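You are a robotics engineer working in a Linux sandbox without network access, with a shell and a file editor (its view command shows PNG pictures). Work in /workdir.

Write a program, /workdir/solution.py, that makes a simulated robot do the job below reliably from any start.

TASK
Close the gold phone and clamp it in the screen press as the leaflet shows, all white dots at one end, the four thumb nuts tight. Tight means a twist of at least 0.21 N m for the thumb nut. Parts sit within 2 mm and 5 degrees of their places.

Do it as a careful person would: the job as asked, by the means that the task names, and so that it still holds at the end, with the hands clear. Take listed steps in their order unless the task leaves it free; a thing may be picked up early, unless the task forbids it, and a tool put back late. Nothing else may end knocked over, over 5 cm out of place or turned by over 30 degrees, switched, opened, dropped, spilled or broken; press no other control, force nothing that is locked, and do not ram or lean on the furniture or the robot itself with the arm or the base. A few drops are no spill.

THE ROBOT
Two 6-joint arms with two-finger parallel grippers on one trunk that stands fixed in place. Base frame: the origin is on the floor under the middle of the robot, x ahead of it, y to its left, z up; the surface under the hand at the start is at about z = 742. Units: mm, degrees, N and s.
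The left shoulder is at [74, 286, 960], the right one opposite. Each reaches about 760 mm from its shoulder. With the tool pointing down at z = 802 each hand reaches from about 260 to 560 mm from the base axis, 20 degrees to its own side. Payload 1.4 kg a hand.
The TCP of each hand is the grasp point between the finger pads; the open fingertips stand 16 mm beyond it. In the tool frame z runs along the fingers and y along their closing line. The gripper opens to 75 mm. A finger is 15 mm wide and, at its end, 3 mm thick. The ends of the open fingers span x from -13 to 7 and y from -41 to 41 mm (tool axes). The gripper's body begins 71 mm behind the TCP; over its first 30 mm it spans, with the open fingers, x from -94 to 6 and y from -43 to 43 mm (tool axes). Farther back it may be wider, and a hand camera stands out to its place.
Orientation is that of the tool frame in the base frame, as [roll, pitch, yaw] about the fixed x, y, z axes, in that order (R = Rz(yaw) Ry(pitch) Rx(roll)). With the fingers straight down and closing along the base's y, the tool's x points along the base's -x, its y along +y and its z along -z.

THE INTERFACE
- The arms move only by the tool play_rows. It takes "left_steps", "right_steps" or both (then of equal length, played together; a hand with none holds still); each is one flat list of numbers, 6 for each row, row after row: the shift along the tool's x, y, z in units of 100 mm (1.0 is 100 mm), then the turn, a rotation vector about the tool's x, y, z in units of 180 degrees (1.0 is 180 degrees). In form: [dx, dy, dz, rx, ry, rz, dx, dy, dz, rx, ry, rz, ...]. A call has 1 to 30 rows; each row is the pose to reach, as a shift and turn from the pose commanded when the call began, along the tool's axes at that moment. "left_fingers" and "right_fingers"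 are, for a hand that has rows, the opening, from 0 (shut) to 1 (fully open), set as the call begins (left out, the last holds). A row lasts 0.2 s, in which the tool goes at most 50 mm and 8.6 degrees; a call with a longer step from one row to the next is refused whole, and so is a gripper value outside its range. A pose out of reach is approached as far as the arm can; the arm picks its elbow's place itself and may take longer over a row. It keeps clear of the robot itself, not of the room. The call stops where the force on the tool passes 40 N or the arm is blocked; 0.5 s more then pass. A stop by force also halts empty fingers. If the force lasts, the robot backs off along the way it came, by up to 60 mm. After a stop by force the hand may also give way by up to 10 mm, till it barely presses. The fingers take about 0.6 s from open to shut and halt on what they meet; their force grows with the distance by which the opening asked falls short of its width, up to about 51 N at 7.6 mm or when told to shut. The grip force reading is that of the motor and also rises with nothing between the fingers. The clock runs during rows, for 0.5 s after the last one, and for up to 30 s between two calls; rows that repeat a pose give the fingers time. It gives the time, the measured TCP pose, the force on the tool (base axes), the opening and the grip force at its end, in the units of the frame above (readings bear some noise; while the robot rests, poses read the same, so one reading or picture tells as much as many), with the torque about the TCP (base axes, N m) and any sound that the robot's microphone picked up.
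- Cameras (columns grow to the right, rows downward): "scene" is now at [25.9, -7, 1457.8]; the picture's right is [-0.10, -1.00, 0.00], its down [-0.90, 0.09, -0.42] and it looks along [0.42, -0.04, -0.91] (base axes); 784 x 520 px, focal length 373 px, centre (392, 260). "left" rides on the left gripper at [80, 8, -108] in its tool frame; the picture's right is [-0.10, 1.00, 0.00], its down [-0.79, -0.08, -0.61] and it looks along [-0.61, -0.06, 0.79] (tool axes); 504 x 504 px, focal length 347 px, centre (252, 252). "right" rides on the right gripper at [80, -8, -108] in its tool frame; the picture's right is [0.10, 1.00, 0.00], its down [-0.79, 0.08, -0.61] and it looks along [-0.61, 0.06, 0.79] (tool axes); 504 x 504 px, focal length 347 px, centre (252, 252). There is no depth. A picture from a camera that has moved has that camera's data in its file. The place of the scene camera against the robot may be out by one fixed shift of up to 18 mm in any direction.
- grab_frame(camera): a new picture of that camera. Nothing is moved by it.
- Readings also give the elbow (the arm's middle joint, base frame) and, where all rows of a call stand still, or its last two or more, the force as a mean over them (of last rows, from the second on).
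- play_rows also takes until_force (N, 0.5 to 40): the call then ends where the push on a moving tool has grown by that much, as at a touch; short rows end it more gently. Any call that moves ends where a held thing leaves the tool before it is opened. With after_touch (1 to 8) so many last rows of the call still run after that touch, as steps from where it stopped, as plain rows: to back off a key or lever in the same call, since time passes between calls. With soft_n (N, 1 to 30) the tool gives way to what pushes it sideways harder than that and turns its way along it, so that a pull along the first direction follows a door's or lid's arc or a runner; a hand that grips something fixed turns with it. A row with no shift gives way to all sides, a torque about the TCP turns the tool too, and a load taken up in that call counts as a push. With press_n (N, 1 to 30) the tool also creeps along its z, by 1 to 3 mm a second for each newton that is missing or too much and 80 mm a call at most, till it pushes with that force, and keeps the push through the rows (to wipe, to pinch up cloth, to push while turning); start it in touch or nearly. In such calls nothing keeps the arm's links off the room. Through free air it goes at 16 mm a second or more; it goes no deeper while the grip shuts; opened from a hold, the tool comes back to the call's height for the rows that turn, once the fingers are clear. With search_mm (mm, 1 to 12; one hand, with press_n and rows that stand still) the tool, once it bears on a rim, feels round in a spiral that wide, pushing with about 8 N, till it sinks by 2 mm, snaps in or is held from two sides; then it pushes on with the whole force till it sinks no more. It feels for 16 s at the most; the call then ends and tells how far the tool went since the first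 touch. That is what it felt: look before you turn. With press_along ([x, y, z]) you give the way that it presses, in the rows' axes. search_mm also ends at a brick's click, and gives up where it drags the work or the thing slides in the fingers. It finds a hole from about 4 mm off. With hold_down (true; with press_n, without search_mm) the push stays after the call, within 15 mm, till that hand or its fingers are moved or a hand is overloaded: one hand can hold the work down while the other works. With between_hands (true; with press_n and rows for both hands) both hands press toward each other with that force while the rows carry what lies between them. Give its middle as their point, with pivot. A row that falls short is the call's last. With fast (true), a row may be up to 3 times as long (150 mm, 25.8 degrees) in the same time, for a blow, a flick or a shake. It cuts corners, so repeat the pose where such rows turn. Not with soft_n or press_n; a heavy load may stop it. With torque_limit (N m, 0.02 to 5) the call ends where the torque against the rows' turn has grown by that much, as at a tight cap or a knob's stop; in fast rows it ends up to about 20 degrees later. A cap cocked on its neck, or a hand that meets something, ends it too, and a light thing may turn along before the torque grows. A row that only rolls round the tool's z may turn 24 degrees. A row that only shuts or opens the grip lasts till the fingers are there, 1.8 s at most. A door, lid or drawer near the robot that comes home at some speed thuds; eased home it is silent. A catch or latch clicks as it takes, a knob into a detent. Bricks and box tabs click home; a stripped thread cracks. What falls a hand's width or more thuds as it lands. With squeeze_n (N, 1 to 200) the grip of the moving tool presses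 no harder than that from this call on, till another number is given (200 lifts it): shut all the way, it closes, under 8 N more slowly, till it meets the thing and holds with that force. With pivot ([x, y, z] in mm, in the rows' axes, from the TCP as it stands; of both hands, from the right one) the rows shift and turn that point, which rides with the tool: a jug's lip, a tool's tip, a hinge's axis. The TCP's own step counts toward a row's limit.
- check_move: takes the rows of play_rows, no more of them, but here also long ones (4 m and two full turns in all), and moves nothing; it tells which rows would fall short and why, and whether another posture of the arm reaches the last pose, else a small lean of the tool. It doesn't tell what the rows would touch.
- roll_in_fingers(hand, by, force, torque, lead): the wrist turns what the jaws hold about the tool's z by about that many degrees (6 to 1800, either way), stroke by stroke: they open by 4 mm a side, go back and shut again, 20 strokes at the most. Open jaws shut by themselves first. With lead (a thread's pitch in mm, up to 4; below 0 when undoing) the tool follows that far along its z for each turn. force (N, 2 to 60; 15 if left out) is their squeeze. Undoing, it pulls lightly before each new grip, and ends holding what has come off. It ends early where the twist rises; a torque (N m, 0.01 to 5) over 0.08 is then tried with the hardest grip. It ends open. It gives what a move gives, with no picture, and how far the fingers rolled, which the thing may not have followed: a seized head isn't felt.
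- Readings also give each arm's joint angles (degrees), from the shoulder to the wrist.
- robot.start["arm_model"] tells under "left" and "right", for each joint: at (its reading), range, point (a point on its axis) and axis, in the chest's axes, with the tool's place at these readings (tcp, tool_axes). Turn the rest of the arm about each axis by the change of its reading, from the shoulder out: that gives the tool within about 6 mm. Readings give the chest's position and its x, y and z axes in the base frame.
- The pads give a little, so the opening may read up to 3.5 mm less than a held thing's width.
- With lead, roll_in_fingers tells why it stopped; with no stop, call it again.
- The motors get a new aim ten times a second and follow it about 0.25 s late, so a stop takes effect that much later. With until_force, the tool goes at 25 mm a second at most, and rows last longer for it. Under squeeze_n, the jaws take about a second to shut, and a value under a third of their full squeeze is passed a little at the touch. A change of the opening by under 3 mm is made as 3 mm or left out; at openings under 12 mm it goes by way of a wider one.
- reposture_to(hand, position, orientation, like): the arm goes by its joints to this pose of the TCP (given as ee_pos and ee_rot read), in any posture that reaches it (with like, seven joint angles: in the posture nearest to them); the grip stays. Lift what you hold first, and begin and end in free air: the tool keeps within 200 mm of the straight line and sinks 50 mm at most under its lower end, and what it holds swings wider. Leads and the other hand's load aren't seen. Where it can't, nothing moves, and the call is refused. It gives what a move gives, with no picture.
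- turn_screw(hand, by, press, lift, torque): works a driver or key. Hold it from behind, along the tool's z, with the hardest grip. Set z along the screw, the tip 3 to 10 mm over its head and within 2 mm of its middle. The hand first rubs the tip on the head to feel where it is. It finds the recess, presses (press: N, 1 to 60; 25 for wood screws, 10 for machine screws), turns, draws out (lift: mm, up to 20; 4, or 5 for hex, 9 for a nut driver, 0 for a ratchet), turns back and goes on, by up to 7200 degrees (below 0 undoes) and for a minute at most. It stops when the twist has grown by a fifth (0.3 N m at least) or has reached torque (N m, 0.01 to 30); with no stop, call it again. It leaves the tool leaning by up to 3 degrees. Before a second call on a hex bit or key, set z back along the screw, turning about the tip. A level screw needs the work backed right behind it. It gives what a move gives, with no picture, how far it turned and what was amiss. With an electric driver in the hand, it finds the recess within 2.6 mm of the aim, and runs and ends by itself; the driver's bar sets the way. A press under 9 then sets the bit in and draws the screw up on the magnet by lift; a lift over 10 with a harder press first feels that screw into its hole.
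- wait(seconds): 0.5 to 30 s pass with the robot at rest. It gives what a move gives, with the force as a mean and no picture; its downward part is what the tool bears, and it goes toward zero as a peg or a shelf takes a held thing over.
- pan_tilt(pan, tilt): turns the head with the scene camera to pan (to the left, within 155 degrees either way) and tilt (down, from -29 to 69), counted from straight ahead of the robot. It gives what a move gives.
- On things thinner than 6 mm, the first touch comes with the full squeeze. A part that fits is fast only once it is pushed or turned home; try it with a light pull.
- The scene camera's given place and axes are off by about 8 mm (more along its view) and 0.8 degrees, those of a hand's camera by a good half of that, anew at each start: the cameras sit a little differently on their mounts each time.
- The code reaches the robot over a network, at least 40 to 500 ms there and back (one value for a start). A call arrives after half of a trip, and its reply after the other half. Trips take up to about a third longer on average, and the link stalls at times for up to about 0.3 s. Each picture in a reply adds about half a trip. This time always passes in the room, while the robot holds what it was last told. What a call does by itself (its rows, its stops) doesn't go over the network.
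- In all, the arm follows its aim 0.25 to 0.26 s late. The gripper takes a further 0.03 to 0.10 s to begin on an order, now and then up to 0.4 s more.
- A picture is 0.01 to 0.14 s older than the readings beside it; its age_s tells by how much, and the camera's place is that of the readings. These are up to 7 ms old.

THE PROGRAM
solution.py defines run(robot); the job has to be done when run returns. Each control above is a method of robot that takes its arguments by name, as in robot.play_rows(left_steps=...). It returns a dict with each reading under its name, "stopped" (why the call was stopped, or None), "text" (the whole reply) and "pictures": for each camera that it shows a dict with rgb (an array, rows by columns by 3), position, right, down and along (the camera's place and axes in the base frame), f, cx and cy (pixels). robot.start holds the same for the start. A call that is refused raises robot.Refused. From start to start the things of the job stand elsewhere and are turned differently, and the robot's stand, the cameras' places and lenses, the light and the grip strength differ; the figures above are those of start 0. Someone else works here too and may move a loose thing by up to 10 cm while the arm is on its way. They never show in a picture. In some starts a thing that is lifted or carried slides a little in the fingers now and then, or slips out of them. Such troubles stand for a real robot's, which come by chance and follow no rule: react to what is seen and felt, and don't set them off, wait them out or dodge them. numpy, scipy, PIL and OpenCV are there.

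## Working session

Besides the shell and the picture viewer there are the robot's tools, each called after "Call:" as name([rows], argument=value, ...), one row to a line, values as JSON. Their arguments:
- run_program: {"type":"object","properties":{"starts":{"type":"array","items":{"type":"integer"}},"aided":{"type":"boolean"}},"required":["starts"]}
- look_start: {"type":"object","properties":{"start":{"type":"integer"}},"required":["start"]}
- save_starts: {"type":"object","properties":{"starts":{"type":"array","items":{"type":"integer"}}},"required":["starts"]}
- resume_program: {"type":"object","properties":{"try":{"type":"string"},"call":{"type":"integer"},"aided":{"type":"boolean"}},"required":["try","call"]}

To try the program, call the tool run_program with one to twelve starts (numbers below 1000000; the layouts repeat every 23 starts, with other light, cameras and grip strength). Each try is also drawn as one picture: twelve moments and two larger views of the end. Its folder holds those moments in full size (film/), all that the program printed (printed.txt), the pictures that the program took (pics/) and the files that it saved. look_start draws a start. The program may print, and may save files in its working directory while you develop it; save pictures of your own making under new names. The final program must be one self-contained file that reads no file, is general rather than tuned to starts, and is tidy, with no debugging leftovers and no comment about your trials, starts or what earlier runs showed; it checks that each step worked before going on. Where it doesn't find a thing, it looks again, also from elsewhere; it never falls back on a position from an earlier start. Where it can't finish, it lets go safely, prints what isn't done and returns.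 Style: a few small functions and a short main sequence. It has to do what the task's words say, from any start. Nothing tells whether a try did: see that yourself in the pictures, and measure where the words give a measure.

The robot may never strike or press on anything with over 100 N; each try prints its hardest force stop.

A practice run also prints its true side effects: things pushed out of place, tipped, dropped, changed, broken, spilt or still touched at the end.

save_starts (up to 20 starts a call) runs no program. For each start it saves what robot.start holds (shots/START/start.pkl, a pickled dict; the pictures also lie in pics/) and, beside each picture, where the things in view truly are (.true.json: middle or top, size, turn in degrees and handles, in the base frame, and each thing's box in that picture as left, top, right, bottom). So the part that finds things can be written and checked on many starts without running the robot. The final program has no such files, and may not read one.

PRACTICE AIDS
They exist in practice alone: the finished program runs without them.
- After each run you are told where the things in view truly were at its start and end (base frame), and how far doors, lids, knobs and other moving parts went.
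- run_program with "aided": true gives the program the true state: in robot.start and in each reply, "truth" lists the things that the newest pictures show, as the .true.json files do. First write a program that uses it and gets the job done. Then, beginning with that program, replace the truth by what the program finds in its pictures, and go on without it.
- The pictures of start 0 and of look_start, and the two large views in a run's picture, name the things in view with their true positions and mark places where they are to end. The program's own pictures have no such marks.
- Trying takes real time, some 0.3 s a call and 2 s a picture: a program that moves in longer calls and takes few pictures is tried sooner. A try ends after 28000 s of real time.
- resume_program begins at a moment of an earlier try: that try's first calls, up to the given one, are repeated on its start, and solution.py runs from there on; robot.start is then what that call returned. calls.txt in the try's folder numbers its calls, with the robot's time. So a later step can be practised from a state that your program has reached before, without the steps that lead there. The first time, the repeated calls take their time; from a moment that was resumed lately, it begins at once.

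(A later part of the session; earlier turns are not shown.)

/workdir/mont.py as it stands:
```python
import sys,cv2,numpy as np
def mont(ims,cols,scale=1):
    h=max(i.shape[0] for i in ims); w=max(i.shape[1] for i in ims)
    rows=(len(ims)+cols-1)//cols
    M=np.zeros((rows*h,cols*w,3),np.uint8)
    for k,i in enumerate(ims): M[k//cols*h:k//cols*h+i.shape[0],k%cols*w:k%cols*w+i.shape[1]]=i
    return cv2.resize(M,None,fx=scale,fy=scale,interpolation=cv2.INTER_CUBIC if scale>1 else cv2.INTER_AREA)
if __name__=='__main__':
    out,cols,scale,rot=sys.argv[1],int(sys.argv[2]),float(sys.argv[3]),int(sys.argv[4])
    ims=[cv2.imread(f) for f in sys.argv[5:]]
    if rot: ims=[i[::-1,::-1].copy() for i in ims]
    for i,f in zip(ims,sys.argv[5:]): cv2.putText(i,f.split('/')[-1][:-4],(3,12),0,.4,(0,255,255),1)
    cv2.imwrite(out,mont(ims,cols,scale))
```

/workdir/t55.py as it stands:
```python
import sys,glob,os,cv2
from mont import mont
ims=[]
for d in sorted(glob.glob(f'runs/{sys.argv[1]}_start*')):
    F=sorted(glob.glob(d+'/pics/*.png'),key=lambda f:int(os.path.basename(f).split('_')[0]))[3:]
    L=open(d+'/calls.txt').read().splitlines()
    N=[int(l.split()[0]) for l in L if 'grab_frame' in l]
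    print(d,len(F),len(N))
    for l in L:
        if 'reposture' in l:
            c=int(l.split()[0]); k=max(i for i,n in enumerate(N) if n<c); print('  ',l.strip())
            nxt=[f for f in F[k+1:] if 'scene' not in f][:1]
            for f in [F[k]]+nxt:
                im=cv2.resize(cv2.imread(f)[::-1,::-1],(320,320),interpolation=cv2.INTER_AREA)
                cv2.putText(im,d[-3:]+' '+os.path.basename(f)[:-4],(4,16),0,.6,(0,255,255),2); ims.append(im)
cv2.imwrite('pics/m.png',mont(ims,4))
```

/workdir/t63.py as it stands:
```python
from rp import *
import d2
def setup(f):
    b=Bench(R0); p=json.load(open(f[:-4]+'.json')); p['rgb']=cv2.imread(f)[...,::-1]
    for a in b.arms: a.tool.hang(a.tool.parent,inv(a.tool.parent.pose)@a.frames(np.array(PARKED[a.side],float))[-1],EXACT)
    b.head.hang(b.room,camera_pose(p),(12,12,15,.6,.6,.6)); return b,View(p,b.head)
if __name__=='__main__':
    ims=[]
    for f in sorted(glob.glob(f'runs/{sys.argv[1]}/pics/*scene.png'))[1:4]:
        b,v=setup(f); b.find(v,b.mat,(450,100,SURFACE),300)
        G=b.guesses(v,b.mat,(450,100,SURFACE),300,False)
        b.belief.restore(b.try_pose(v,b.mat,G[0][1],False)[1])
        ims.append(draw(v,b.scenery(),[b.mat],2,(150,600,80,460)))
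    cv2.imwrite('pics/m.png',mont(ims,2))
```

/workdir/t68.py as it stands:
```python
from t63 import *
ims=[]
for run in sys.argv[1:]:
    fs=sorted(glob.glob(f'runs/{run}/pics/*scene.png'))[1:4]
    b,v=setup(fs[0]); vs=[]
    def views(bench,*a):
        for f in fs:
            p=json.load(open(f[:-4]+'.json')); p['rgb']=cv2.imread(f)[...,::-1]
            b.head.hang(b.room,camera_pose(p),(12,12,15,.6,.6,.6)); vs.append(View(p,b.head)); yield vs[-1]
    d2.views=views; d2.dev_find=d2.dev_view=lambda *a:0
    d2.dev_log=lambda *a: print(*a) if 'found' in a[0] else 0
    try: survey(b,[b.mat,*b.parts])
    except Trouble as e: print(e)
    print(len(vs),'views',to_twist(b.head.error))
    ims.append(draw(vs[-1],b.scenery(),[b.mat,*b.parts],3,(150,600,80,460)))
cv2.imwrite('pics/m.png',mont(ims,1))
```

```bash
cd /workdir && python3 t55.py 058; cat s/i_parts.py; cat pv.py
```

```text
runs/058_start138 146 146
runs/058_start141 245 245
runs/058_start142 139 139
runs/058_start143 156 156
   130 210.5 s reposture_to
runs/058_start144 169 169
   180 311.0 s reposture_to
runs/058_start145 141 141
runs/058_start148 204 204
   100 168.0 s reposture_to
runs/058_start150 145 145
runs/058_start151 184 184
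   646 1278.2 s reposture_to
runs/058_start152 166 166
runs/058_start153 134 134
runs/058_start161 154 154


# ---------------------------------------------------------------- moving parts

SQUEEZE = {"plate": 35.0, "nut": 20.0}
WEIGHT = {"plate": 2.5}
HELD = (0.7, 0.7, 0.2, 0.5, 0.5, 1.5)
SLIDING = (0.3, 0.3, 0.15, 0.4, 0.4, 0.5)
NUDGED = (0.4, 0.4, 0.0, 0.0, 0.0, 0.3)
LET_GO = (0.7, 0.7, 0.5, 1, 1, 1)
TOPPLED = 65.0


class Seat(NamedTuple):
    """A part's place on its parent, the height of the guides there, and how far beside and above it may be let go."""
    offset: tuple
    guides: float
    play: float
    gap: float = 0.0


def hold_of(arm, part):
    return inv(part.pose) @ arm.tool.pose


def is_holding(arm, part):
    return -5 < arm.opening - width_in(part, hold_of(arm, part)) < 2


def misfit(part, place):
    """How far each corner of a part is from its place."""
    corners = part.shape.grid(2, 2, 0) * (part.kind != "nut")
    dev_log("  misfit", part.kind, to_twist(inv(place.pose) @ part.pose), part.match)  #DEV
    return apply(inv(place.pose) @ part.pose, corners) - corners


def sight(bench, arm, part, from_afar):
    """Looks at a part, and from afar seeks it near by if it fits poorly. It must not have moved much."""
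    expected = part.pose
    part.doubt((3, 3, 0, 0, 0, 3))
    view = bench.look(arm, part)
    if from_afar and part.match < SURE_MATCH and part.parent is bench.room:
        bench.find(view, part, expected[:3, 3], 130, strayed=True)
    if part.kind == "nut":
        bench.check_side(view, part)
    change = to_twist(inv(expected) @ part.pose)
    missed = part.match < GOOD_MATCH - 0.1 and (from_afar or part.seen > WELL_SEEN)
    if missed or norm(change[:3]) > 15 or norm(change[3:]) > 12:
        raise Trouble(f"the {part.kind} is not where it was")


def approach(bench, arm, part, hold, opening):
    """Brings the fingers, opened so far, from above to a pose on a part."""
    def check(from_afar):
        sight(bench, arm, part, from_afar)
        if np.isinf(strain(arm, obstacles(bench, arm, part), part.pose @ hold[None], opening - 4)).all():
            raise Trouble(f"the {part.kind} has to be taken another way")

    park(bench, arm.other)
    arm.grip(max(opening, 40))
    travel(bench, arm, vantage(bench, arm, part.pose @ hold))
    check(from_afar=True)
    if opening < 40:
        arm.grip(opening)
    travel(bench, arm, raised(arm, part.pose @ hold, LIFT))
    check(from_afar=False)
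    arm.steer(shift(z=2) @ part.pose @ hold, 1.3, 2.5, tries=6)
    arm.steer(shift(z=-0.7) @ part.pose @ hold, 3, 0.9, tries=5)
    dev_log("  pick miss", arm.miss(part.pose @ hold))  #DEV


def pick(bench, arm, part, hold):
    hemmed_in = part.parent is not bench.room or in_phone(bench, part)
    approach(bench, arm, part, hold, width_in(part, hold) + (6 if hemmed_in else 14))
    arm.grip(0, SQUEEZE.get(part.kind, 17.0))
    dev_log("  grip", part.kind, width_in(part, hold), arm.opening)  #DEV
    if not is_holding(arm, part):
        raise Trouble(f"the {part.kind} was not gripped")
    off = to_twist(inv(arm.tool.pose) @ part.pose @ hold)
    part.hang(arm.tool, from_twist(off * (1, 0, 1, 1, 1, part.kind in ROUND_WIDTH)) @ inv(hold), HELD)
    arm.hold, arm.weight = hold, WEIGHT.get(part.kind, 0.3)
    bench.look(arm, part)
    dev_log("  held", to_twist(inv(hold) @ hold_of(arm, part)), part.match)  #DEV
    withdraw(arm)


def push(bench, part, arm, start, move):
    """Pushes a part with the shut fingertips and finds it again. A folded arm is stiff, so it only skims the mat."""
    approach(bench, arm, part, start, 3)
    before, height = part.pose, np.interp(arm.joints[2], (60, 100), (-4, 2.5))
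    bench.vain_pushes.append(apply(before @ start, (0, 0, 16)))
    arm.follow(arm.solve(shift(*np.outer(move, (0, 0.4, 0.7, 1, 0.9))) @ shift(z=height) @ before @ start), pace=5)
    withdraw(arm)
    survey(bench, [part], strayed=True)
    if norm((part.pose - before)[:3, 3]) > 4:
        bench.vain_pushes.pop()
    dev_mark(bench, "pushed")  #DEV


def check_press(bench):
    if bench.base.seen > WELL_SEEN and bench.base.match < 0.3:
        raise Trouble("the press is not where it was")


def watch(bench, arm, part):
    """Looks at the part in the hand, which may have slid, and at what it may have nudged."""
    if not is_holding(arm, part):
        raise Trouble(f"the {part.kind} has slipped out")
    part.doubt(SLIDING)
    for other in bench.parts:
        other.doubt(NUDGED if other is not part else EXACT)
    bench.look(arm, part)


def lower(bench, arm, part, seat):
    """Lowers a held part past its guides until it is seen to be seated. If it sticks, tries nearer and farther too."""
    def over(height):
        outward = np.cross(arm.tool.pose[:3, Y], (0, 0, 1))
        return shift(*aside * outward) @ bench.place.pose @ shift(z=height) @ hold_of(arm, part)

    entered, aside = max(seat.guides - 4, seat.guides / 3, seat.gap), 0.0
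    travel(bench, arm, raised(arm, over(seat.guides), LIFT), part)
    dev_fault(bench, arm, part)  #DEV
    watch(bench, arm, part)
    for leeway, next_way in ((1.0, 0), (1.1, -1), (1.3, 1), (1.6, 0)):
        check_press(bench)
        arm.steer(over(seat.guides + 4), 2.5, 2.5)
        watch(bench, arm, part)
        arm.steer(over(seat.guides + 2), 0.6, 1.2, tries=8)
        arm.steer(over(entered), 0.7, 1.5, tries=5)
        stuck = arm.miss(over(entered))[Z] < -2.5
        if not stuck:
            arm.steer(over(seat.gap or -0.8), 2, 1, tries=5)
        watch(bench, arm, part)
        off, aside = misfit(part, bench.place), stuck * next_way * seat.play
        beside, above = np.abs(off[:, :2]).max(), off[:, Z].mean() - seat.gap
        if beside < leeway * seat.play and above < leeway * (0.8 + 0.06 * seat.guides):
            return
        if part.match < 0.3:
            break
    raise Trouble(f"the {part.kind} does not go down")


def let_go(arm):
    arm.weight = 0.0
    arm.follow([arm.solve(shift(z=8) @ arm.tool.pose)], pace=2.5, **arm.fingers_to(arm.opening + 6))
    withdraw(arm, LIFT - 8)


def put(bench, arm, part, seat):
    """Puts the part in the hand at the place that the bench has in mind."""
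    lower(bench, arm, part, seat)
    part.hang(bench.place.parent, inv(bench.place.parent.pose) @ shift(z=-seat.gap) @ part.pose, LET_GO)
    let_go(arm)


def lay_down(bench, arm, part, spot):
    """Lays the part in the hand on a free spot."""
    travel(bench, arm, raised(arm, spot @ arm.hold, LIFT), part)
    watch(bench, arm, part)
    arm.steer(spot @ shift(z=3) @ arm.hold, 5, 2.5, tries=5)
    arm.steer(spot @ arm.hold, 6, 1.2, tries=5)
    watch(bench, arm, part)
    bench.lay(part, part.pose if tilt(part.pose) > TOPPLED else levelled(part.pose, spot[2, 3]))
    let_go(arm)


def turn_up(bench, part):
    """Turns a toppled part towards upright, or brings it to where that can be done. A flat one is left to tip over."""
    plan = plan_turn(bench, part)
    if not plan:
        return loosen(bench, part, may_clear=False)
    arm, hold, release, spot = plan
    pick(bench, arm, part, hold)
    arm.hold = release
    lay_down(bench, arm, part, spot)
    if part.kind != "nut":
        survey(bench, [part], strayed=True)
    dev_mark(bench, "turned")  #DEV


def free_hand(bench, arm):
    """Empties a hand and lifts it clear. What it holds is set aside; what it has lost is taken to lie under it."""
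    arm.rest()
    for part in bench.parts:
        if part.parent is arm.tool and is_holding(arm, part):
            spot = spot_for(bench, arm, part, arm.hold, arm.hold)
            if spot is None:
                raise Trouble(f"there is no room for the {part.kind}")
            withdraw(arm)
            return lay_down(bench, arm, part, spot)
        if part.parent is arm.tool:
            bench.lay(part, resting(part.shape, part.pose, bench.supports(part)))
            part.match = 0.0
    let_go(arm)


def recover(bench, part):
    """Frees the hands, and seeks the part at work and the press if they were not seen where they should be."""
    for arm in bench.arms:
        if not is_parked(arm):
            free_hand(bench, arm)
    lost = [thing for thing in (bench.base, part)
            if thing.match < GOOD_MATCH and (thing is part or thing.seen > WELL_SEEN)]
    if lost:
        survey(bench, lost, strayed=True)


def persist(bench, part, step, tries):
    """Repeats a step, which is told how often it has been tried, until it gives a result."""
    trouble, bumps = None, 0
    for count in range(tries):
        try:
            if trouble:
                recover(bench, part)
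            trouble = None
            if result := step(count):
                return result
        except Trouble as error:
            trouble, bumps = error, bumps + isinstance(error, Bump)
            dev_log("TROUBLE", trouble)  #DEV
            dev_mark(bench, "trouble")  #DEV
            if bumps > 2:
                break
    raise trouble or Trouble(f"the {part.kind} is not in its place")


def loosen(bench, part, may_clear):
    """Makes a part easier to hold: moves what is in the way, or else pushes it."""
    cost, plan = (0, plan_drag(bench, part)) if in_phone(bench, part) else plan_push(bench, part)
    if may_clear and cost > 0 and (other := in_the_way(bench, part, cost)):
        bring(bench, other, bench.room, free_spots(bench, other))
    elif plan:
        push(bench, part, *plan)
    else:
        raise Trouble(f"the {part.kind} cannot be reached")


def is_seated(bench, arm, part, seat, leeway):
    bench.look(arm, part)
    off = misfit(part, bench.place)
    dev_mark(bench, part.kind)  #DEV
    excess = max(norm(off.mean(0)[:2]) - seat.play - 0.5, np.abs(off).max() - 3.5,
                 off[:, Z].max() - 1.3 - 0.06 * seat.guides)
    return part.match > GOOD_MATCH - 0.3 * leeway and excess < leeway


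def bring(bench, part, parent, places, seat=None):
    """Brings a part to one of its places on a parent, by way of free spots where the arms need that."""
    tried, bearable = [], AWKWARD
    dev_flip(bench, part)  #DEV

    def step(count):
        nonlocal bearable
        if tilt(part.pose) > TOPPLED:
            return turn_up(bench, part)
        if part.parent is bench.room and least_effort(bench, part) > bearable:
            bearable += 1
            return loosen(bench, part, may_clear=parent is not bench.room)
        bearable -= 1
        arm, hold, target, place = plan_transfer(bench, part, parent, places, tried)
        tried.append((arm, hold))
        pick(bench, arm, part, hold)
        bearable = AWKWARD
        if target is bench.room:
            lay_down(bench, arm, part, place)
            return parent is bench.room
        bench.place.hang(parent, place, EXACT)
        put(bench, arm, part, seat)
        return is_seated(bench, arm, part, seat, leeway=0.07 * count)

    persist(bench, part, step, tries=20)


def fit(bench, part, parent, seat):
    """Fits a part into a seat on a parent, with the parent's heading."""
    headings = np.arange(0, 360, max(30, SYMMETRY.get(part.kind, 360)))
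    bring(bench, part, parent, shift(*seat.offset) @ turn(Z, headings), seat)


def close_phone(bench, screen, phone):
    """Fits the screen. As it hides the phone, it goes by where the open phone was seen in the press."""
    seat = Seat((0, 0, 6.3), guides=1, play=0.9)
    bring(bench, screen, bench.base, inv(bench.base.pose) @ phone.pose @ shift(*seat.offset)[None], seat)


def cover(bench, pad, screen):
    """Lays a pad on the screen, midway between the screen's middle and that of the press."""
    x, y, _ = apply(inv(bench.base.pose), screen.pose[:3, 3]) / 2
    fit(bench, pad, bench.base, Seat((x, y, 31), guides=0, play=0.8, gap=1.5))
"""pv.py run cols scale first last (indices in the sorted list of pictures; negative from the end)"""
import sys,glob,cv2,os
from mont import mont
run,cols,scale,a,b=sys.argv[1],int(sys.argv[2]),float(sys.argv[3]),int(sys.argv[4]),int(sys.argv[5])
F=sorted(glob.glob(f'runs/{run}/pics/*.png'),key=lambda f:int(os.path.basename(f).split('_')[0])); ims=[]
for f in F[a:b or None]:
    im=cv2.imread(f); s=scale*504/im.shape[1]; im=cv2.resize(im,None,fx=s,fy=s,interpolation=cv2.INTER_AREA)
    cv2.putText(im,os.path.basename(f)[:-4],(4,16),0,.6,(0,255,255),2); ims.append(im)
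cv2.imwrite('pics/m.png',mont(ims,cols))
```

```bash
cd /workdir && sed -n 98,400p s/h_skills.py; cat s/z_main.py
```

```text
            align(view, [arm.tool, *arm.fingers], arm.fingers, NEAR)
        bench.track(view, WIDE)


# ---------------------------------------------------------------- the job

def get_ready(bench):
    fold_arms(bench)
    survey(bench, [bench.mat, *bench.parts])
    for arm in bench.arms[::-1]:
        calibrate(bench, arm)
    bench.rails.hang(bench.room, levelled(bench.screen.pose, SURFACE), EXACT)
    dev_mark(bench, "calibrated")  #DEV


def leaflet(bench):
    """The steps in their order. Each part gets the heading of the base, which puts all white dots at one end."""
    base, plate, pad, second_pad, screen, phone, battery, *nuts, board = bench.parts
    return [("finding the parts", get_ready),
            ("first pad", fit, pad, base, Seat((0, 0, 16.5), guides=8, play=1.3)),
            ("phone", fit, phone, base, Seat((0, 0, 21.7), guides=3, play=1.3)),
            ("board", fit, board, phone, Seat((*BOARD_POCKET, 1.3), guides=1.5, play=0.9)),
            ("battery", fit, battery, phone, Seat((*BATTERY_POCKET, 1.3), guides=1.5, play=0.9)),
            ("screen", close_phone, screen, phone),
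            ("second pad", cover, second_pad, screen),
            ("plate", fit, plate, base, Seat((0, 0, 36), guides=19, play=1.3, gap=1.5)),
            *[("a nut", fit_nut, nut, stud) for nut, stud in zip(nuts, STUDS[[0, 2, 1, 3]])],
            ("running the nuts down", snug_all, nuts),
            ("tightening the nuts", tighten_all, nuts)]


def stand_clear(bench, arm):
    """Empties and parks a hand, lifting it a little more each time that it finds no way."""
    trouble = None
    for _ in range(3):
        try:
            if trouble or any(part.parent is arm.tool for part in bench.parts) or arm.tool.pose[2, 3] < SURFACE + 80:
                free_hand(bench, arm)
            return park(bench, arm)
        except (Trouble, bench.robot.Refused) as error:
            trouble = error
    print(f"The {arm.side} hand is not clear: {trouble}.")


def run(robot):
    robot = DevRobot(robot)  #DEV
    bench = Bench(robot)
    steps = leaflet(bench)
    dev_resume(bench, steps)  #DEV
    for done, (_, action, *details) in enumerate(steps):
        _DEV["left"] = len(steps) - done + _DEV.get("cut", 0)  #DEV
        try:
            action(bench, *details)
        except (Trouble, robot.Refused) as trouble:
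            print(f"Stopped: {trouble}. Not done:", ", ".join(step[0] for step in steps[done:]))
            break
    for arm in bench.arms:
        stand_clear(bench, arm)
    bench.overview(*HEAD_POSES[0])  #DEV
    dev_mark(bench, "end")  #DEV
```

```bash
cd /workdir && python3 pv.py 058_start141 6 0.55 38 74; cp pics/m.png pics/m1.png; python3 pv.py 058_start148 6 0.55 20 44;  cp pics/m.png pics/m2.png
```

```text
(no output)
```

View /workdir/pics/m1.png

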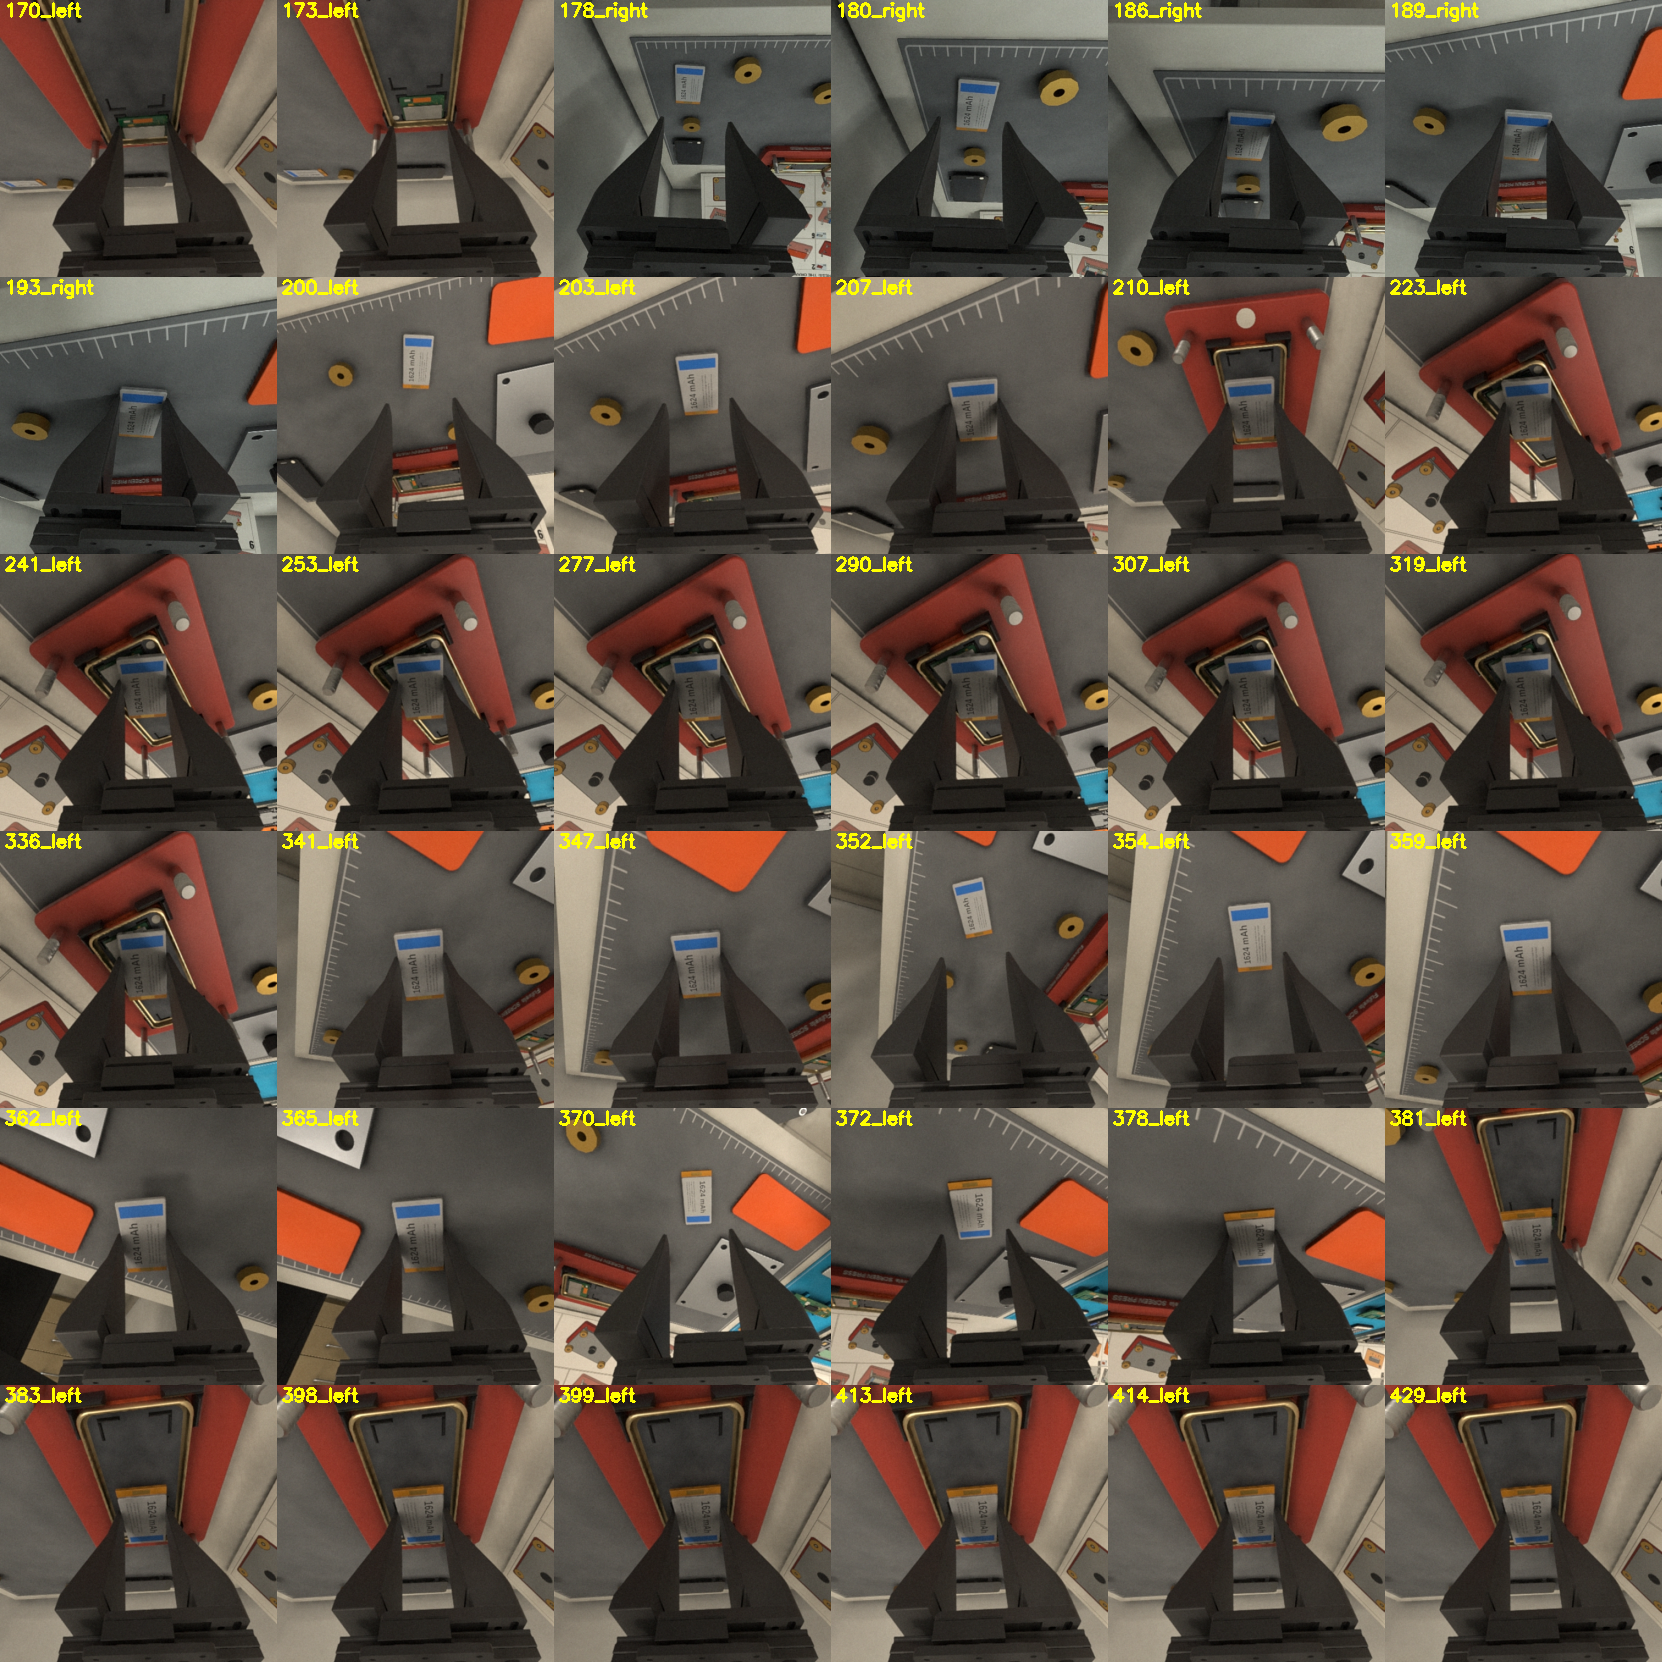

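View /workdir/pics/m2.png

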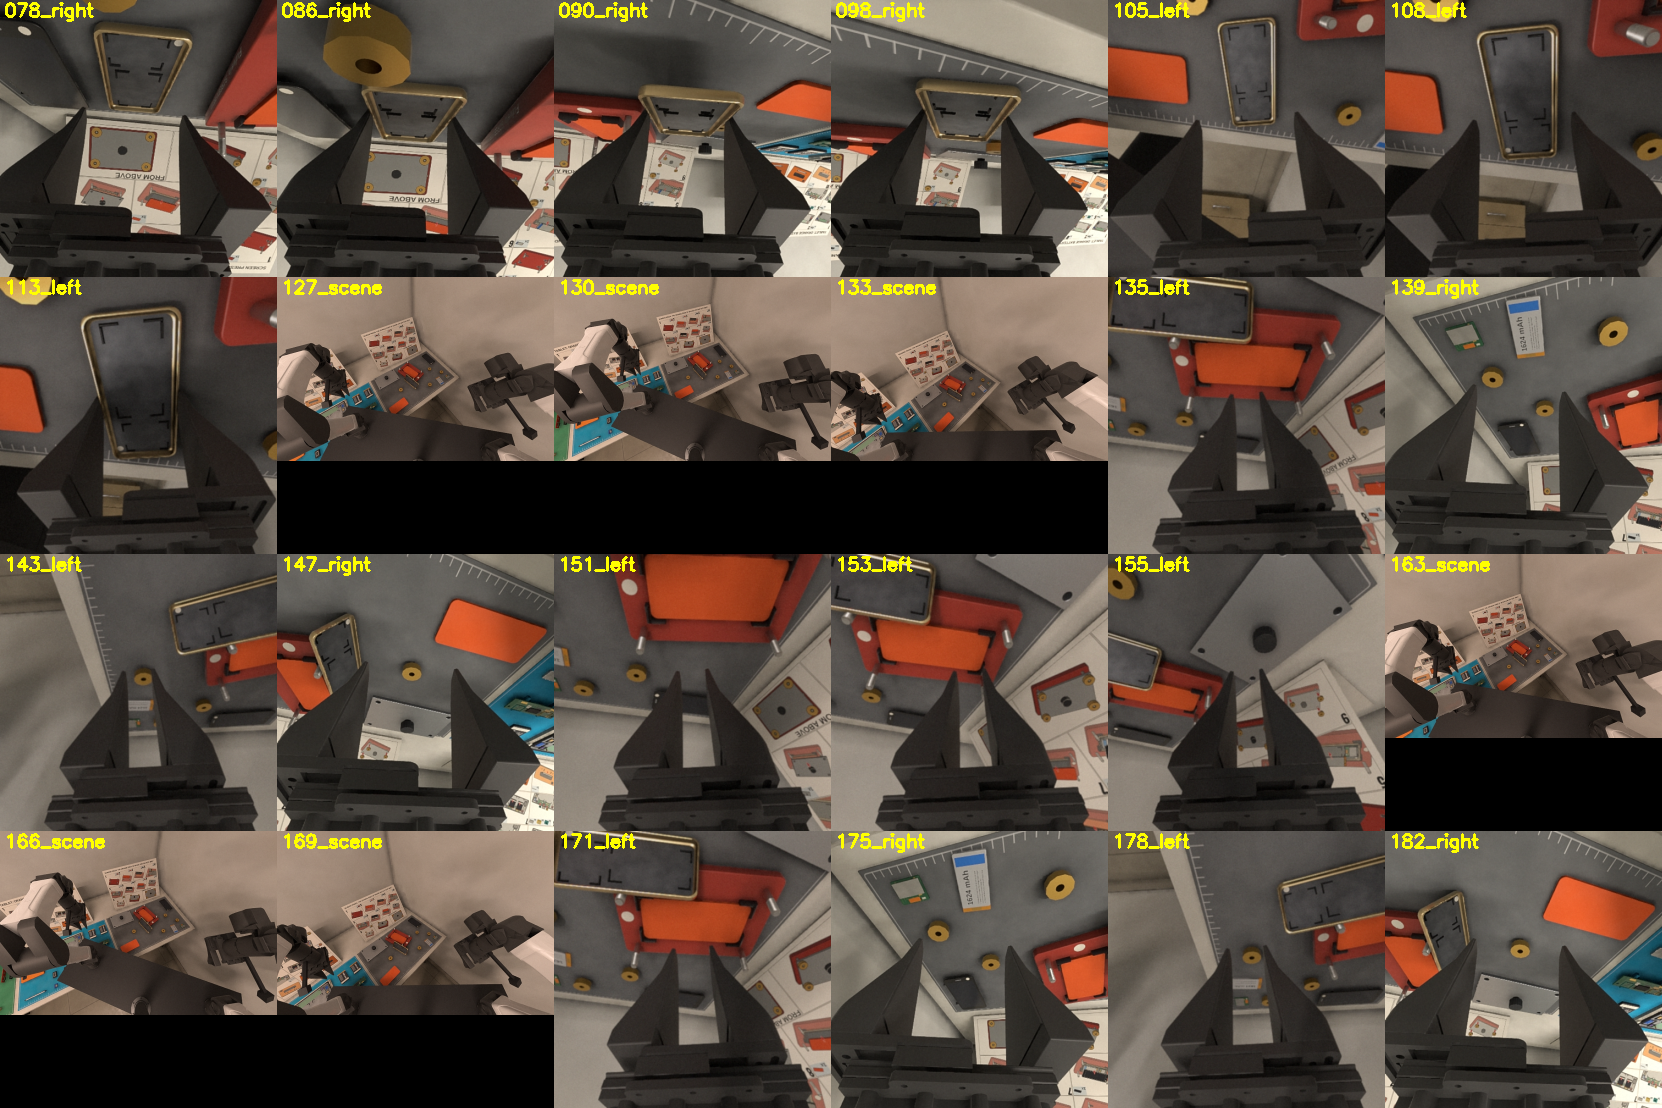

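```bash
cd /workdir && python3 pv.py 058_start141 3 1.1 45 51; sed -n 200,226p runs/058_start141/calls.txt; cat s/b_shapes.py | sed -n 1,200p
```

```text
200 352.9 s play_rows
201 354.4 s play_rows
202 355.8 s play_rows
203 357.2 s play_rows
204 358.6 s play_rows
205 358.9 s grab_frame
206 360.9 s play_rows
207 362.3 s play_rows
208 363.7 s play_rows
209 365.1 s play_rows
210 366.6 s play_rows
211 368.0 s play_rows
212 369.4 s play_rows
213 370.8 s play_rows
214 372.2 s play_rows
215 373.6 s play_rows
216 375.1 s play_rows
217 375.4 s grab_frame
218 377.4 s play_rows
219 378.8 s play_rows
220 380.3 s play_rows
221 381.7 s play_rows
222 383.1 s play_rows
223 384.5 s play_rows
224 385.9 s play_rows
225 387.3 s play_rows
226 388.8 s play_rows


# ---------------------------------------------------------------- shapes

class Solid:
    """A convex body of one colour. Upright faces are darker by `shade`; `trust` weighs its edges."""

    def __init__(self, corners, colour, shade=0.65, trust=1.0):
        self.corners, self.colour, self.shade, self.trust = np.array(corners, float), colour, shade, trust
        hull = ConvexHull(self.corners)
        self.planes, face = np.unique(hull.equations.round(6) + 0.0, axis=0, return_inverse=True)
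        face, normals = face.ravel(), self.planes[:, :3]
        self.edges = [(*self.corners[np.delete(hull.simplices[i], k)], normals[face[i]], normals[face[j]])
                      for i, near in enumerate(hull.neighbors) for k, j in enumerate(near) if face[i] < face[j]]

    def colours(self, up):
        return np.outer(self.shade + (1 - self.shade) * np.abs(self.planes[:, :3] @ up), self.colour)

    def samples(self, spacing):
        """Rows of point, edge direction, the two face normals and weight."""
        printed = np.ptp(self.corners[:, 2]) < 0.25
        for a, b, one, other in self.edges:
            length = norm(b - a)
            if self.trust and length > 0.3 and not (printed and max(one[2], other[2]) < 0.9):
                count, weight = max(1, round(length / spacing)), self.trust * min(1, length / spacing)
                for k in range(count):
                    yield [*(a + (b - a) * (k + 0.5) / count), *((b - a) / length), *one, *other, weight]


class Shape:
    """Solids that move as one: the main body, the mark that tells its ends apart, and the rest."""

    def __init__(self, spacing, *solids):
        self.solids = solids
        self.samples = np.array([row for solid in solids for row in solid.samples(spacing)]).reshape(-1, 13)
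        self.half, self.face = solids[0].corners.max(0)[:2], solids[0].corners[:, 2].max()
        self.top = max(solid.corners[:, 2].max() for solid in solids)

    def grid(self, along, across, height):
        """Points spread over its outline."""
        return combinations(np.linspace(-1, 1, along), np.linspace(-1, 1, across), (1,)).T * (*self.half, height)

    def foot(self, pose, along, across):
        """Points spread over the side that is down at a pose."""
        return self.grid(along, across, self.top * (tilt(pose) > 110))

    def upturned(self):
        return shift(z=self.top) @ turn(X, 180.0)


def prism(outline, low, high, colour, **look):
    return Solid([(x, y, z) for x, y in outline for z in (low, high)], colour, **look)


def box(x0, x1, y0, y1):
    return np.array([(x0, y0), (x1, y0), (x1, y1), (x0, y1)], float)


def disc(x, y, radius, step=30):
    angle = np.radians(np.arange(0, 360, step))
    return np.stack([x + radius * np.cos(angle), y + radius * np.sin(angle)], 1)


def rounded(length, width, radius):
    angle = np.radians([90 * corner + 30 * k for corner in range(4) for k in range(4)])
    middles = np.repeat(CORNERS, 4, 0) * (np.array([length, width]) / 2 - radius)
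    return middles + radius * np.stack([np.cos(angle), np.sin(angle)], 1)


def rim(outer, inner, low, high, colour, **look):
    return [prism([outer[k - 1], outer[k], inner[k], inner[k - 1]], low, high, colour, **look)
            for k in range(len(outer))]


def corner_guides(middle, half, leg, thick, low, high):
    x, y = half
    legs = box(x, x + thick, y - leg, y + thick), box(x - leg, x, y, y + thick)
    return [prism(one * corner + middle, low, high, BLACK, shade=0.9) for corner in CORNERS for one in legs]


def finger(side):
    tip = [(x, y, 16) for x in (7, -5) for y in (0, 2)]
    knee = [(6.5, 0, -11), (6.5, 7.3, -11), (-25, 0.8, -11), (-25, 7, -11)]
    root = [(6.5, 3, -61), (6.5, 24, -61), (6.5, 24, -52), (-70, 3, -45), (-70, 24, -45), (-70, 3, -61)]
    return Shape(1.5, Solid(np.array(tip + knee) * (1, side, 1), CHARCOAL, shade=1),
                 Solid(np.array(knee + root) * (1, side, 1), CHARCOAL, shade=1, trust=0.3))


BLACK, CHARCOAL, WHITE, STEEL, BRASS = (30, 30, 30), (45, 45, 45), (220, 218, 210), (170, 170, 170), (170, 130, 55)
CORNERS = np.array([(1, 1), (-1, 1), (-1, -1), (1, -1)])
STUDS, STUD_TOP, GUIDE_TOP, RAIL_HEIGHT = CORNERS * (72.0, 45.0), 55.0, 24.0, 7.0
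BOARD_POCKET, BATTERY_POCKET = (-39.0, -3.0), (20.0, 0.0)
SHAPES = {
    "mat": Shape(10, prism(box(-175, 175, -277.5, 277.5), -2, 0, (105, 105, 105), shade=0.8, trust=0.3),
                 prism(box(-205, 440, -308, 295), -30, -2, WHITE, trust=0)),
    "base": Shape(3, prism(rounded(179.7, 121.5, 7.4), 3, 16, (165, 55, 50)),
                  prism(disc(-79, 0, 7.4), 16, 16.2, WHITE),
                  *corner_guides((0, 0), (62.9, 29.8), 16, 3.4, 16, GUIDE_TOP),
                  *[prism(disc(*stud, 4), 16, 36, (140, 90, 85), shade=0.8, trust=0) for stud in STUDS],
                  *[prism(disc(*stud, 4), 36, STUD_TOP, STEEL, shade=0.8, trust=0.6) for stud in STUDS]),
    "plate": Shape(3, prism(box(-84, 84, -56, 56), 0, 5, (190, 190, 195), shade=0.55),
                   prism(disc(0, 0, 14), 12, 27, CHARCOAL),
                   *[prism(disc(*stud, 5), 5, 5.1, CHARCOAL) for stud in STUDS]),
    "pad": Shape(2.5, prism(rounded(123.8, 57.8, 6.5), 1.1, 5, (235, 95, 45), shade=0.75)),
    "screen": Shape(2.5, prism(rounded(123.8, 57.7, 6.4), 1.2, 3, (42, 42, 42), shade=0.9, trust=0.6),
                    prism(disc(-56, 18, 3.3), 3, 3.1, WHITE, trust=3),
                    prism(box(-57, -55.1, -5.6, 5.6), 3, 3.1, (150, 150, 150), trust=2)),
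    "phone": Shape(2.5, prism(rounded(123.5, 57.5, 7), 1, 1.1, (150, 125, 85), trust=0),
                   prism(disc(-52.1, 22.1, 3.15), 1.3, 1.5, WHITE),
                   *rim(rounded(124, 58, 7), rounded(120.4, 54.4, 5.2), 1.2, 6.4, (200, 170, 115),
                        shade=0.42, trust=0.6),
                   prism(rounded(116, 49.7, 3), 1.1, 1.3, (85, 85, 87), trust=0.3),
                   *corner_guides(BOARD_POCKET, (15.5, 18.5), 7, 1.6, 1.3, 2.2),
                   *corner_guides(BATTERY_POCKET, (34.6, 17.5), 10, 1.6, 1.3, 2.2)),
    "battery": Shape(2, prism(box(-33.6, 33.6, -16.8, 16.8), 1.1, 2.7, STEEL, trust=0),
                     prism(box(21.6, 30.3, -14.9, 14.9), 4, 4.1, (60, 120, 205)),
                     prism(box(-27.9, 33.7, -16.9, 16.9), 0.7, 4, (175, 175, 178), shade=0.55),
                     prism(box(-34, -27.9, -17, 17), 1, 2.8, (205, 135, 55), shade=0.85)),
    "nut": Shape(1.5, prism(disc(0, 0, 13.8, 15), 5, 15, BRASS, shade=0.6),
                 prism(disc(0, 0, 4.2), -0.1, 15.1, (30, 22, 10), trust=0.7),
                 prism(disc(0, 0, 7.5), 0, 5, BRASS, shade=0.7, trust=0.7)),
    "board": Shape(1.5, prism(box(-14.85, 14.85, -17.9, 17.9), 0.3, 2.3, (35, 85, 50), shade=0.75),
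                   prism(box(8.45, 13.7, -7.2, 7.2), 2.3, 2.5, (200, 110, 45)),
                   prism(box(-13, 5.1, -16.15, 16.15), 2.3, 4, (150, 148, 142), shade=0.5)),
    "rails": Shape(3, *[prism(box(x - 3, x + 3, -25, 25), 0, RAIL_HEIGHT, CHARCOAL, trust=0) for x in (40, -40)]),
}
SYMMETRY = {"pad": 180, "plate": 180, "nut": 8}
FINGERS = {side: finger(side) for side in (1, -1)}
PALM = Shape(1, prism(box(-94, 9, -90, 90), -100, -55, CHARCOAL, trust=0))
DECK = Shape(1, prism(box(-200, 178, -455, 455), 870, 895, CHARCOAL, trust=0))
```

View /workdir/pics/m.png

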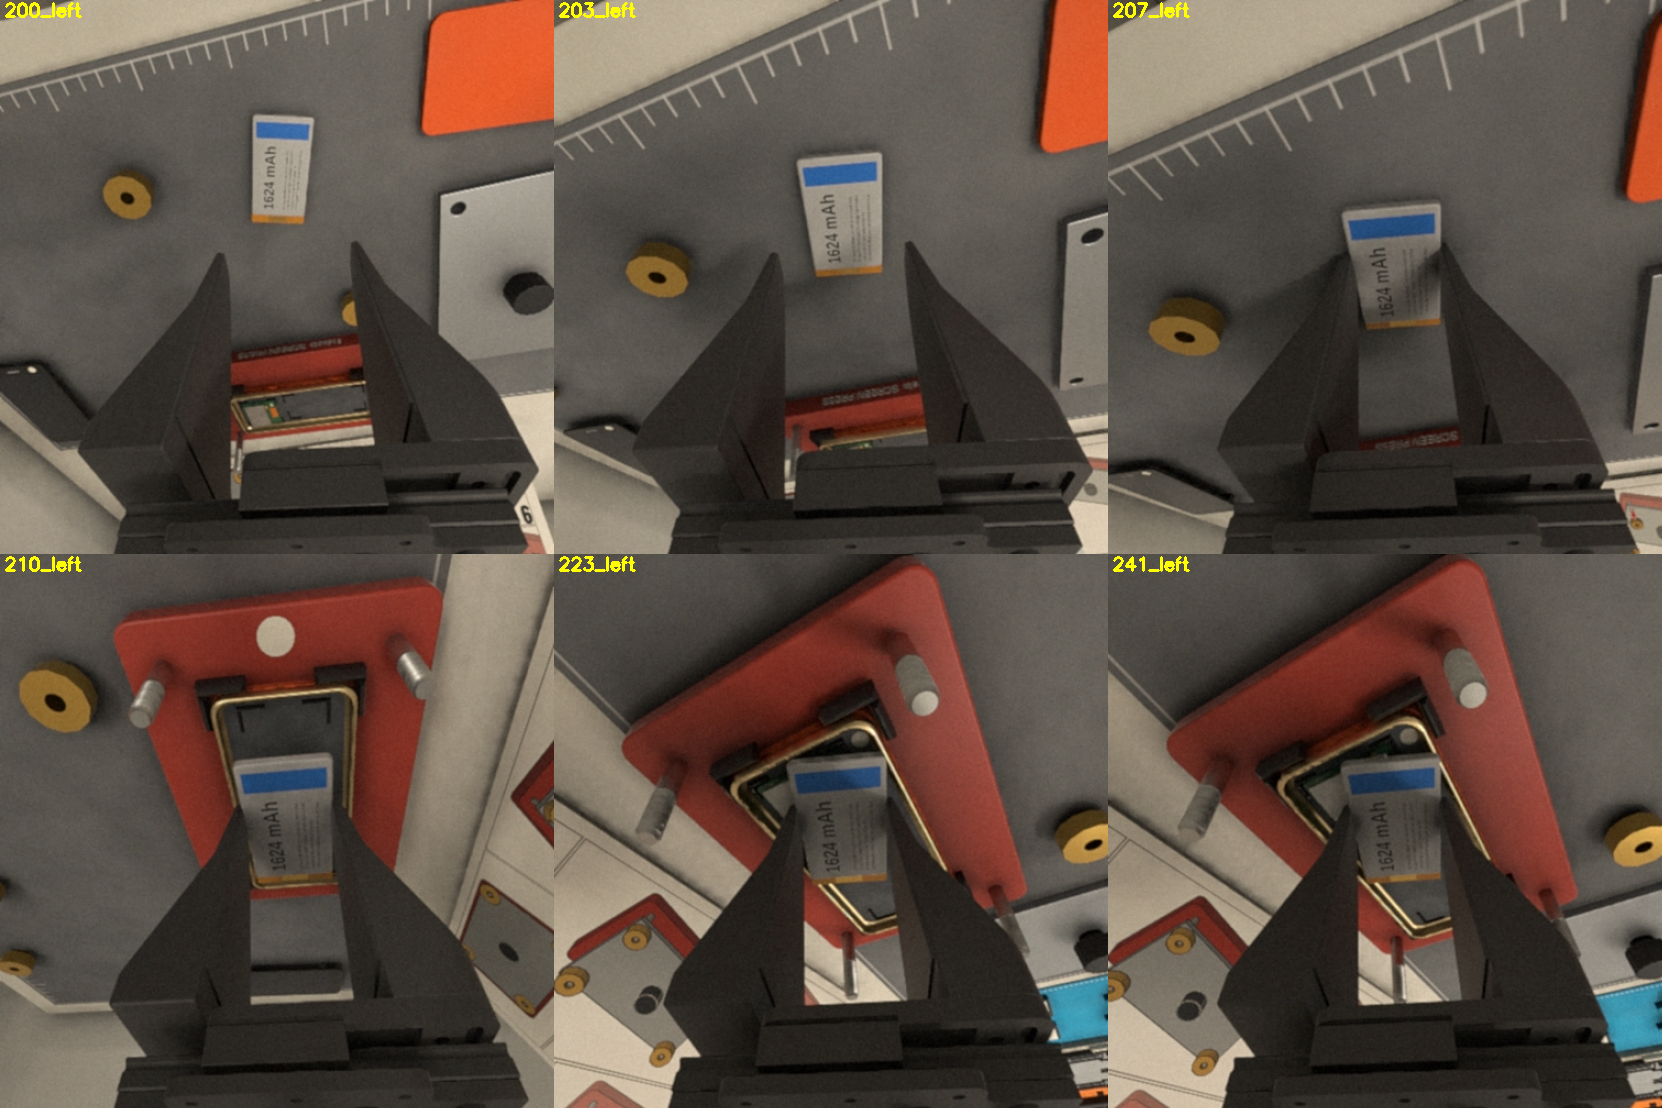

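```bash
cd /workdir && python3 t68.py 058_start141; cp pics/m.png pics/m1.png; python3 pv.py 058_start141 6 0.55 3 33; cp pics/m.png pics/m2.png
```

```text
found mat [500.43 187.03 742.  ] 45.51624468260124 0.003134096768345775 0.6974615549612626 1.2806317901182755 3
found base [570.63 282.54 742.25] -43.95432779224732 0.5462612309560646 0.8574101988420392 1.6447843376741313 3
found plate [377.12 338.87 742.  ] 47.58442821355065 0.017600561098210163 0.9999098312992493 1.8231898677486815 2
found pad [414.18 146.45 742.  ] 36.85330149375117 0.0010440059909418418 0.9999999999871606 2.022518157946145 3
found pad [279.92 228.89 742.  ] -48.65877236931526 0.0004828873098059629 0.9999999999874875 2.015583634364013 2
found screen [726.01  90.44 749.07] 42.892314097338385 0.4649117557698673 0.9017924942625143 1.6943093814504722 4
found phone [656.33 143.13 742.  ] 43.73836511642782 0.0034501219116759717 0.5567790620439853 0.9251773707979526 3
found battery [582.5  -44.62 742.  ] -138.70173945047205 0.0030416495877406725 0.9357223014614073 1.7574418287059752 3
found nut [514.29 -22.05 742.  ] -3.9152356505413213 0.0009356069844830608 0.9999999999688736 1.8587208985971084 4
found nut [465.12  77.38 742.  ] -3.9374890407188614 0.0009022190140054656 0.9999999999695643 1.8514516353302821 4
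found nut [459.58 257.51 742.  ] -4.092054110999373 0.001134902524548233 0.9999999999690987 1.8510377406764962 3
found nut [637.58  12.74 742.  ] -4.031516529083619 0.0010087782740822522 0.9897304727888684 1.810920114741383 2
found board [552.38  78.57 742.  ] 119.22836003464423 0.0007989127303841584 0.7051059637862714 1.2195039425689251 3
1 views [-10.08  -4.42  13.66  -0.2    0.24  -0.41]
```

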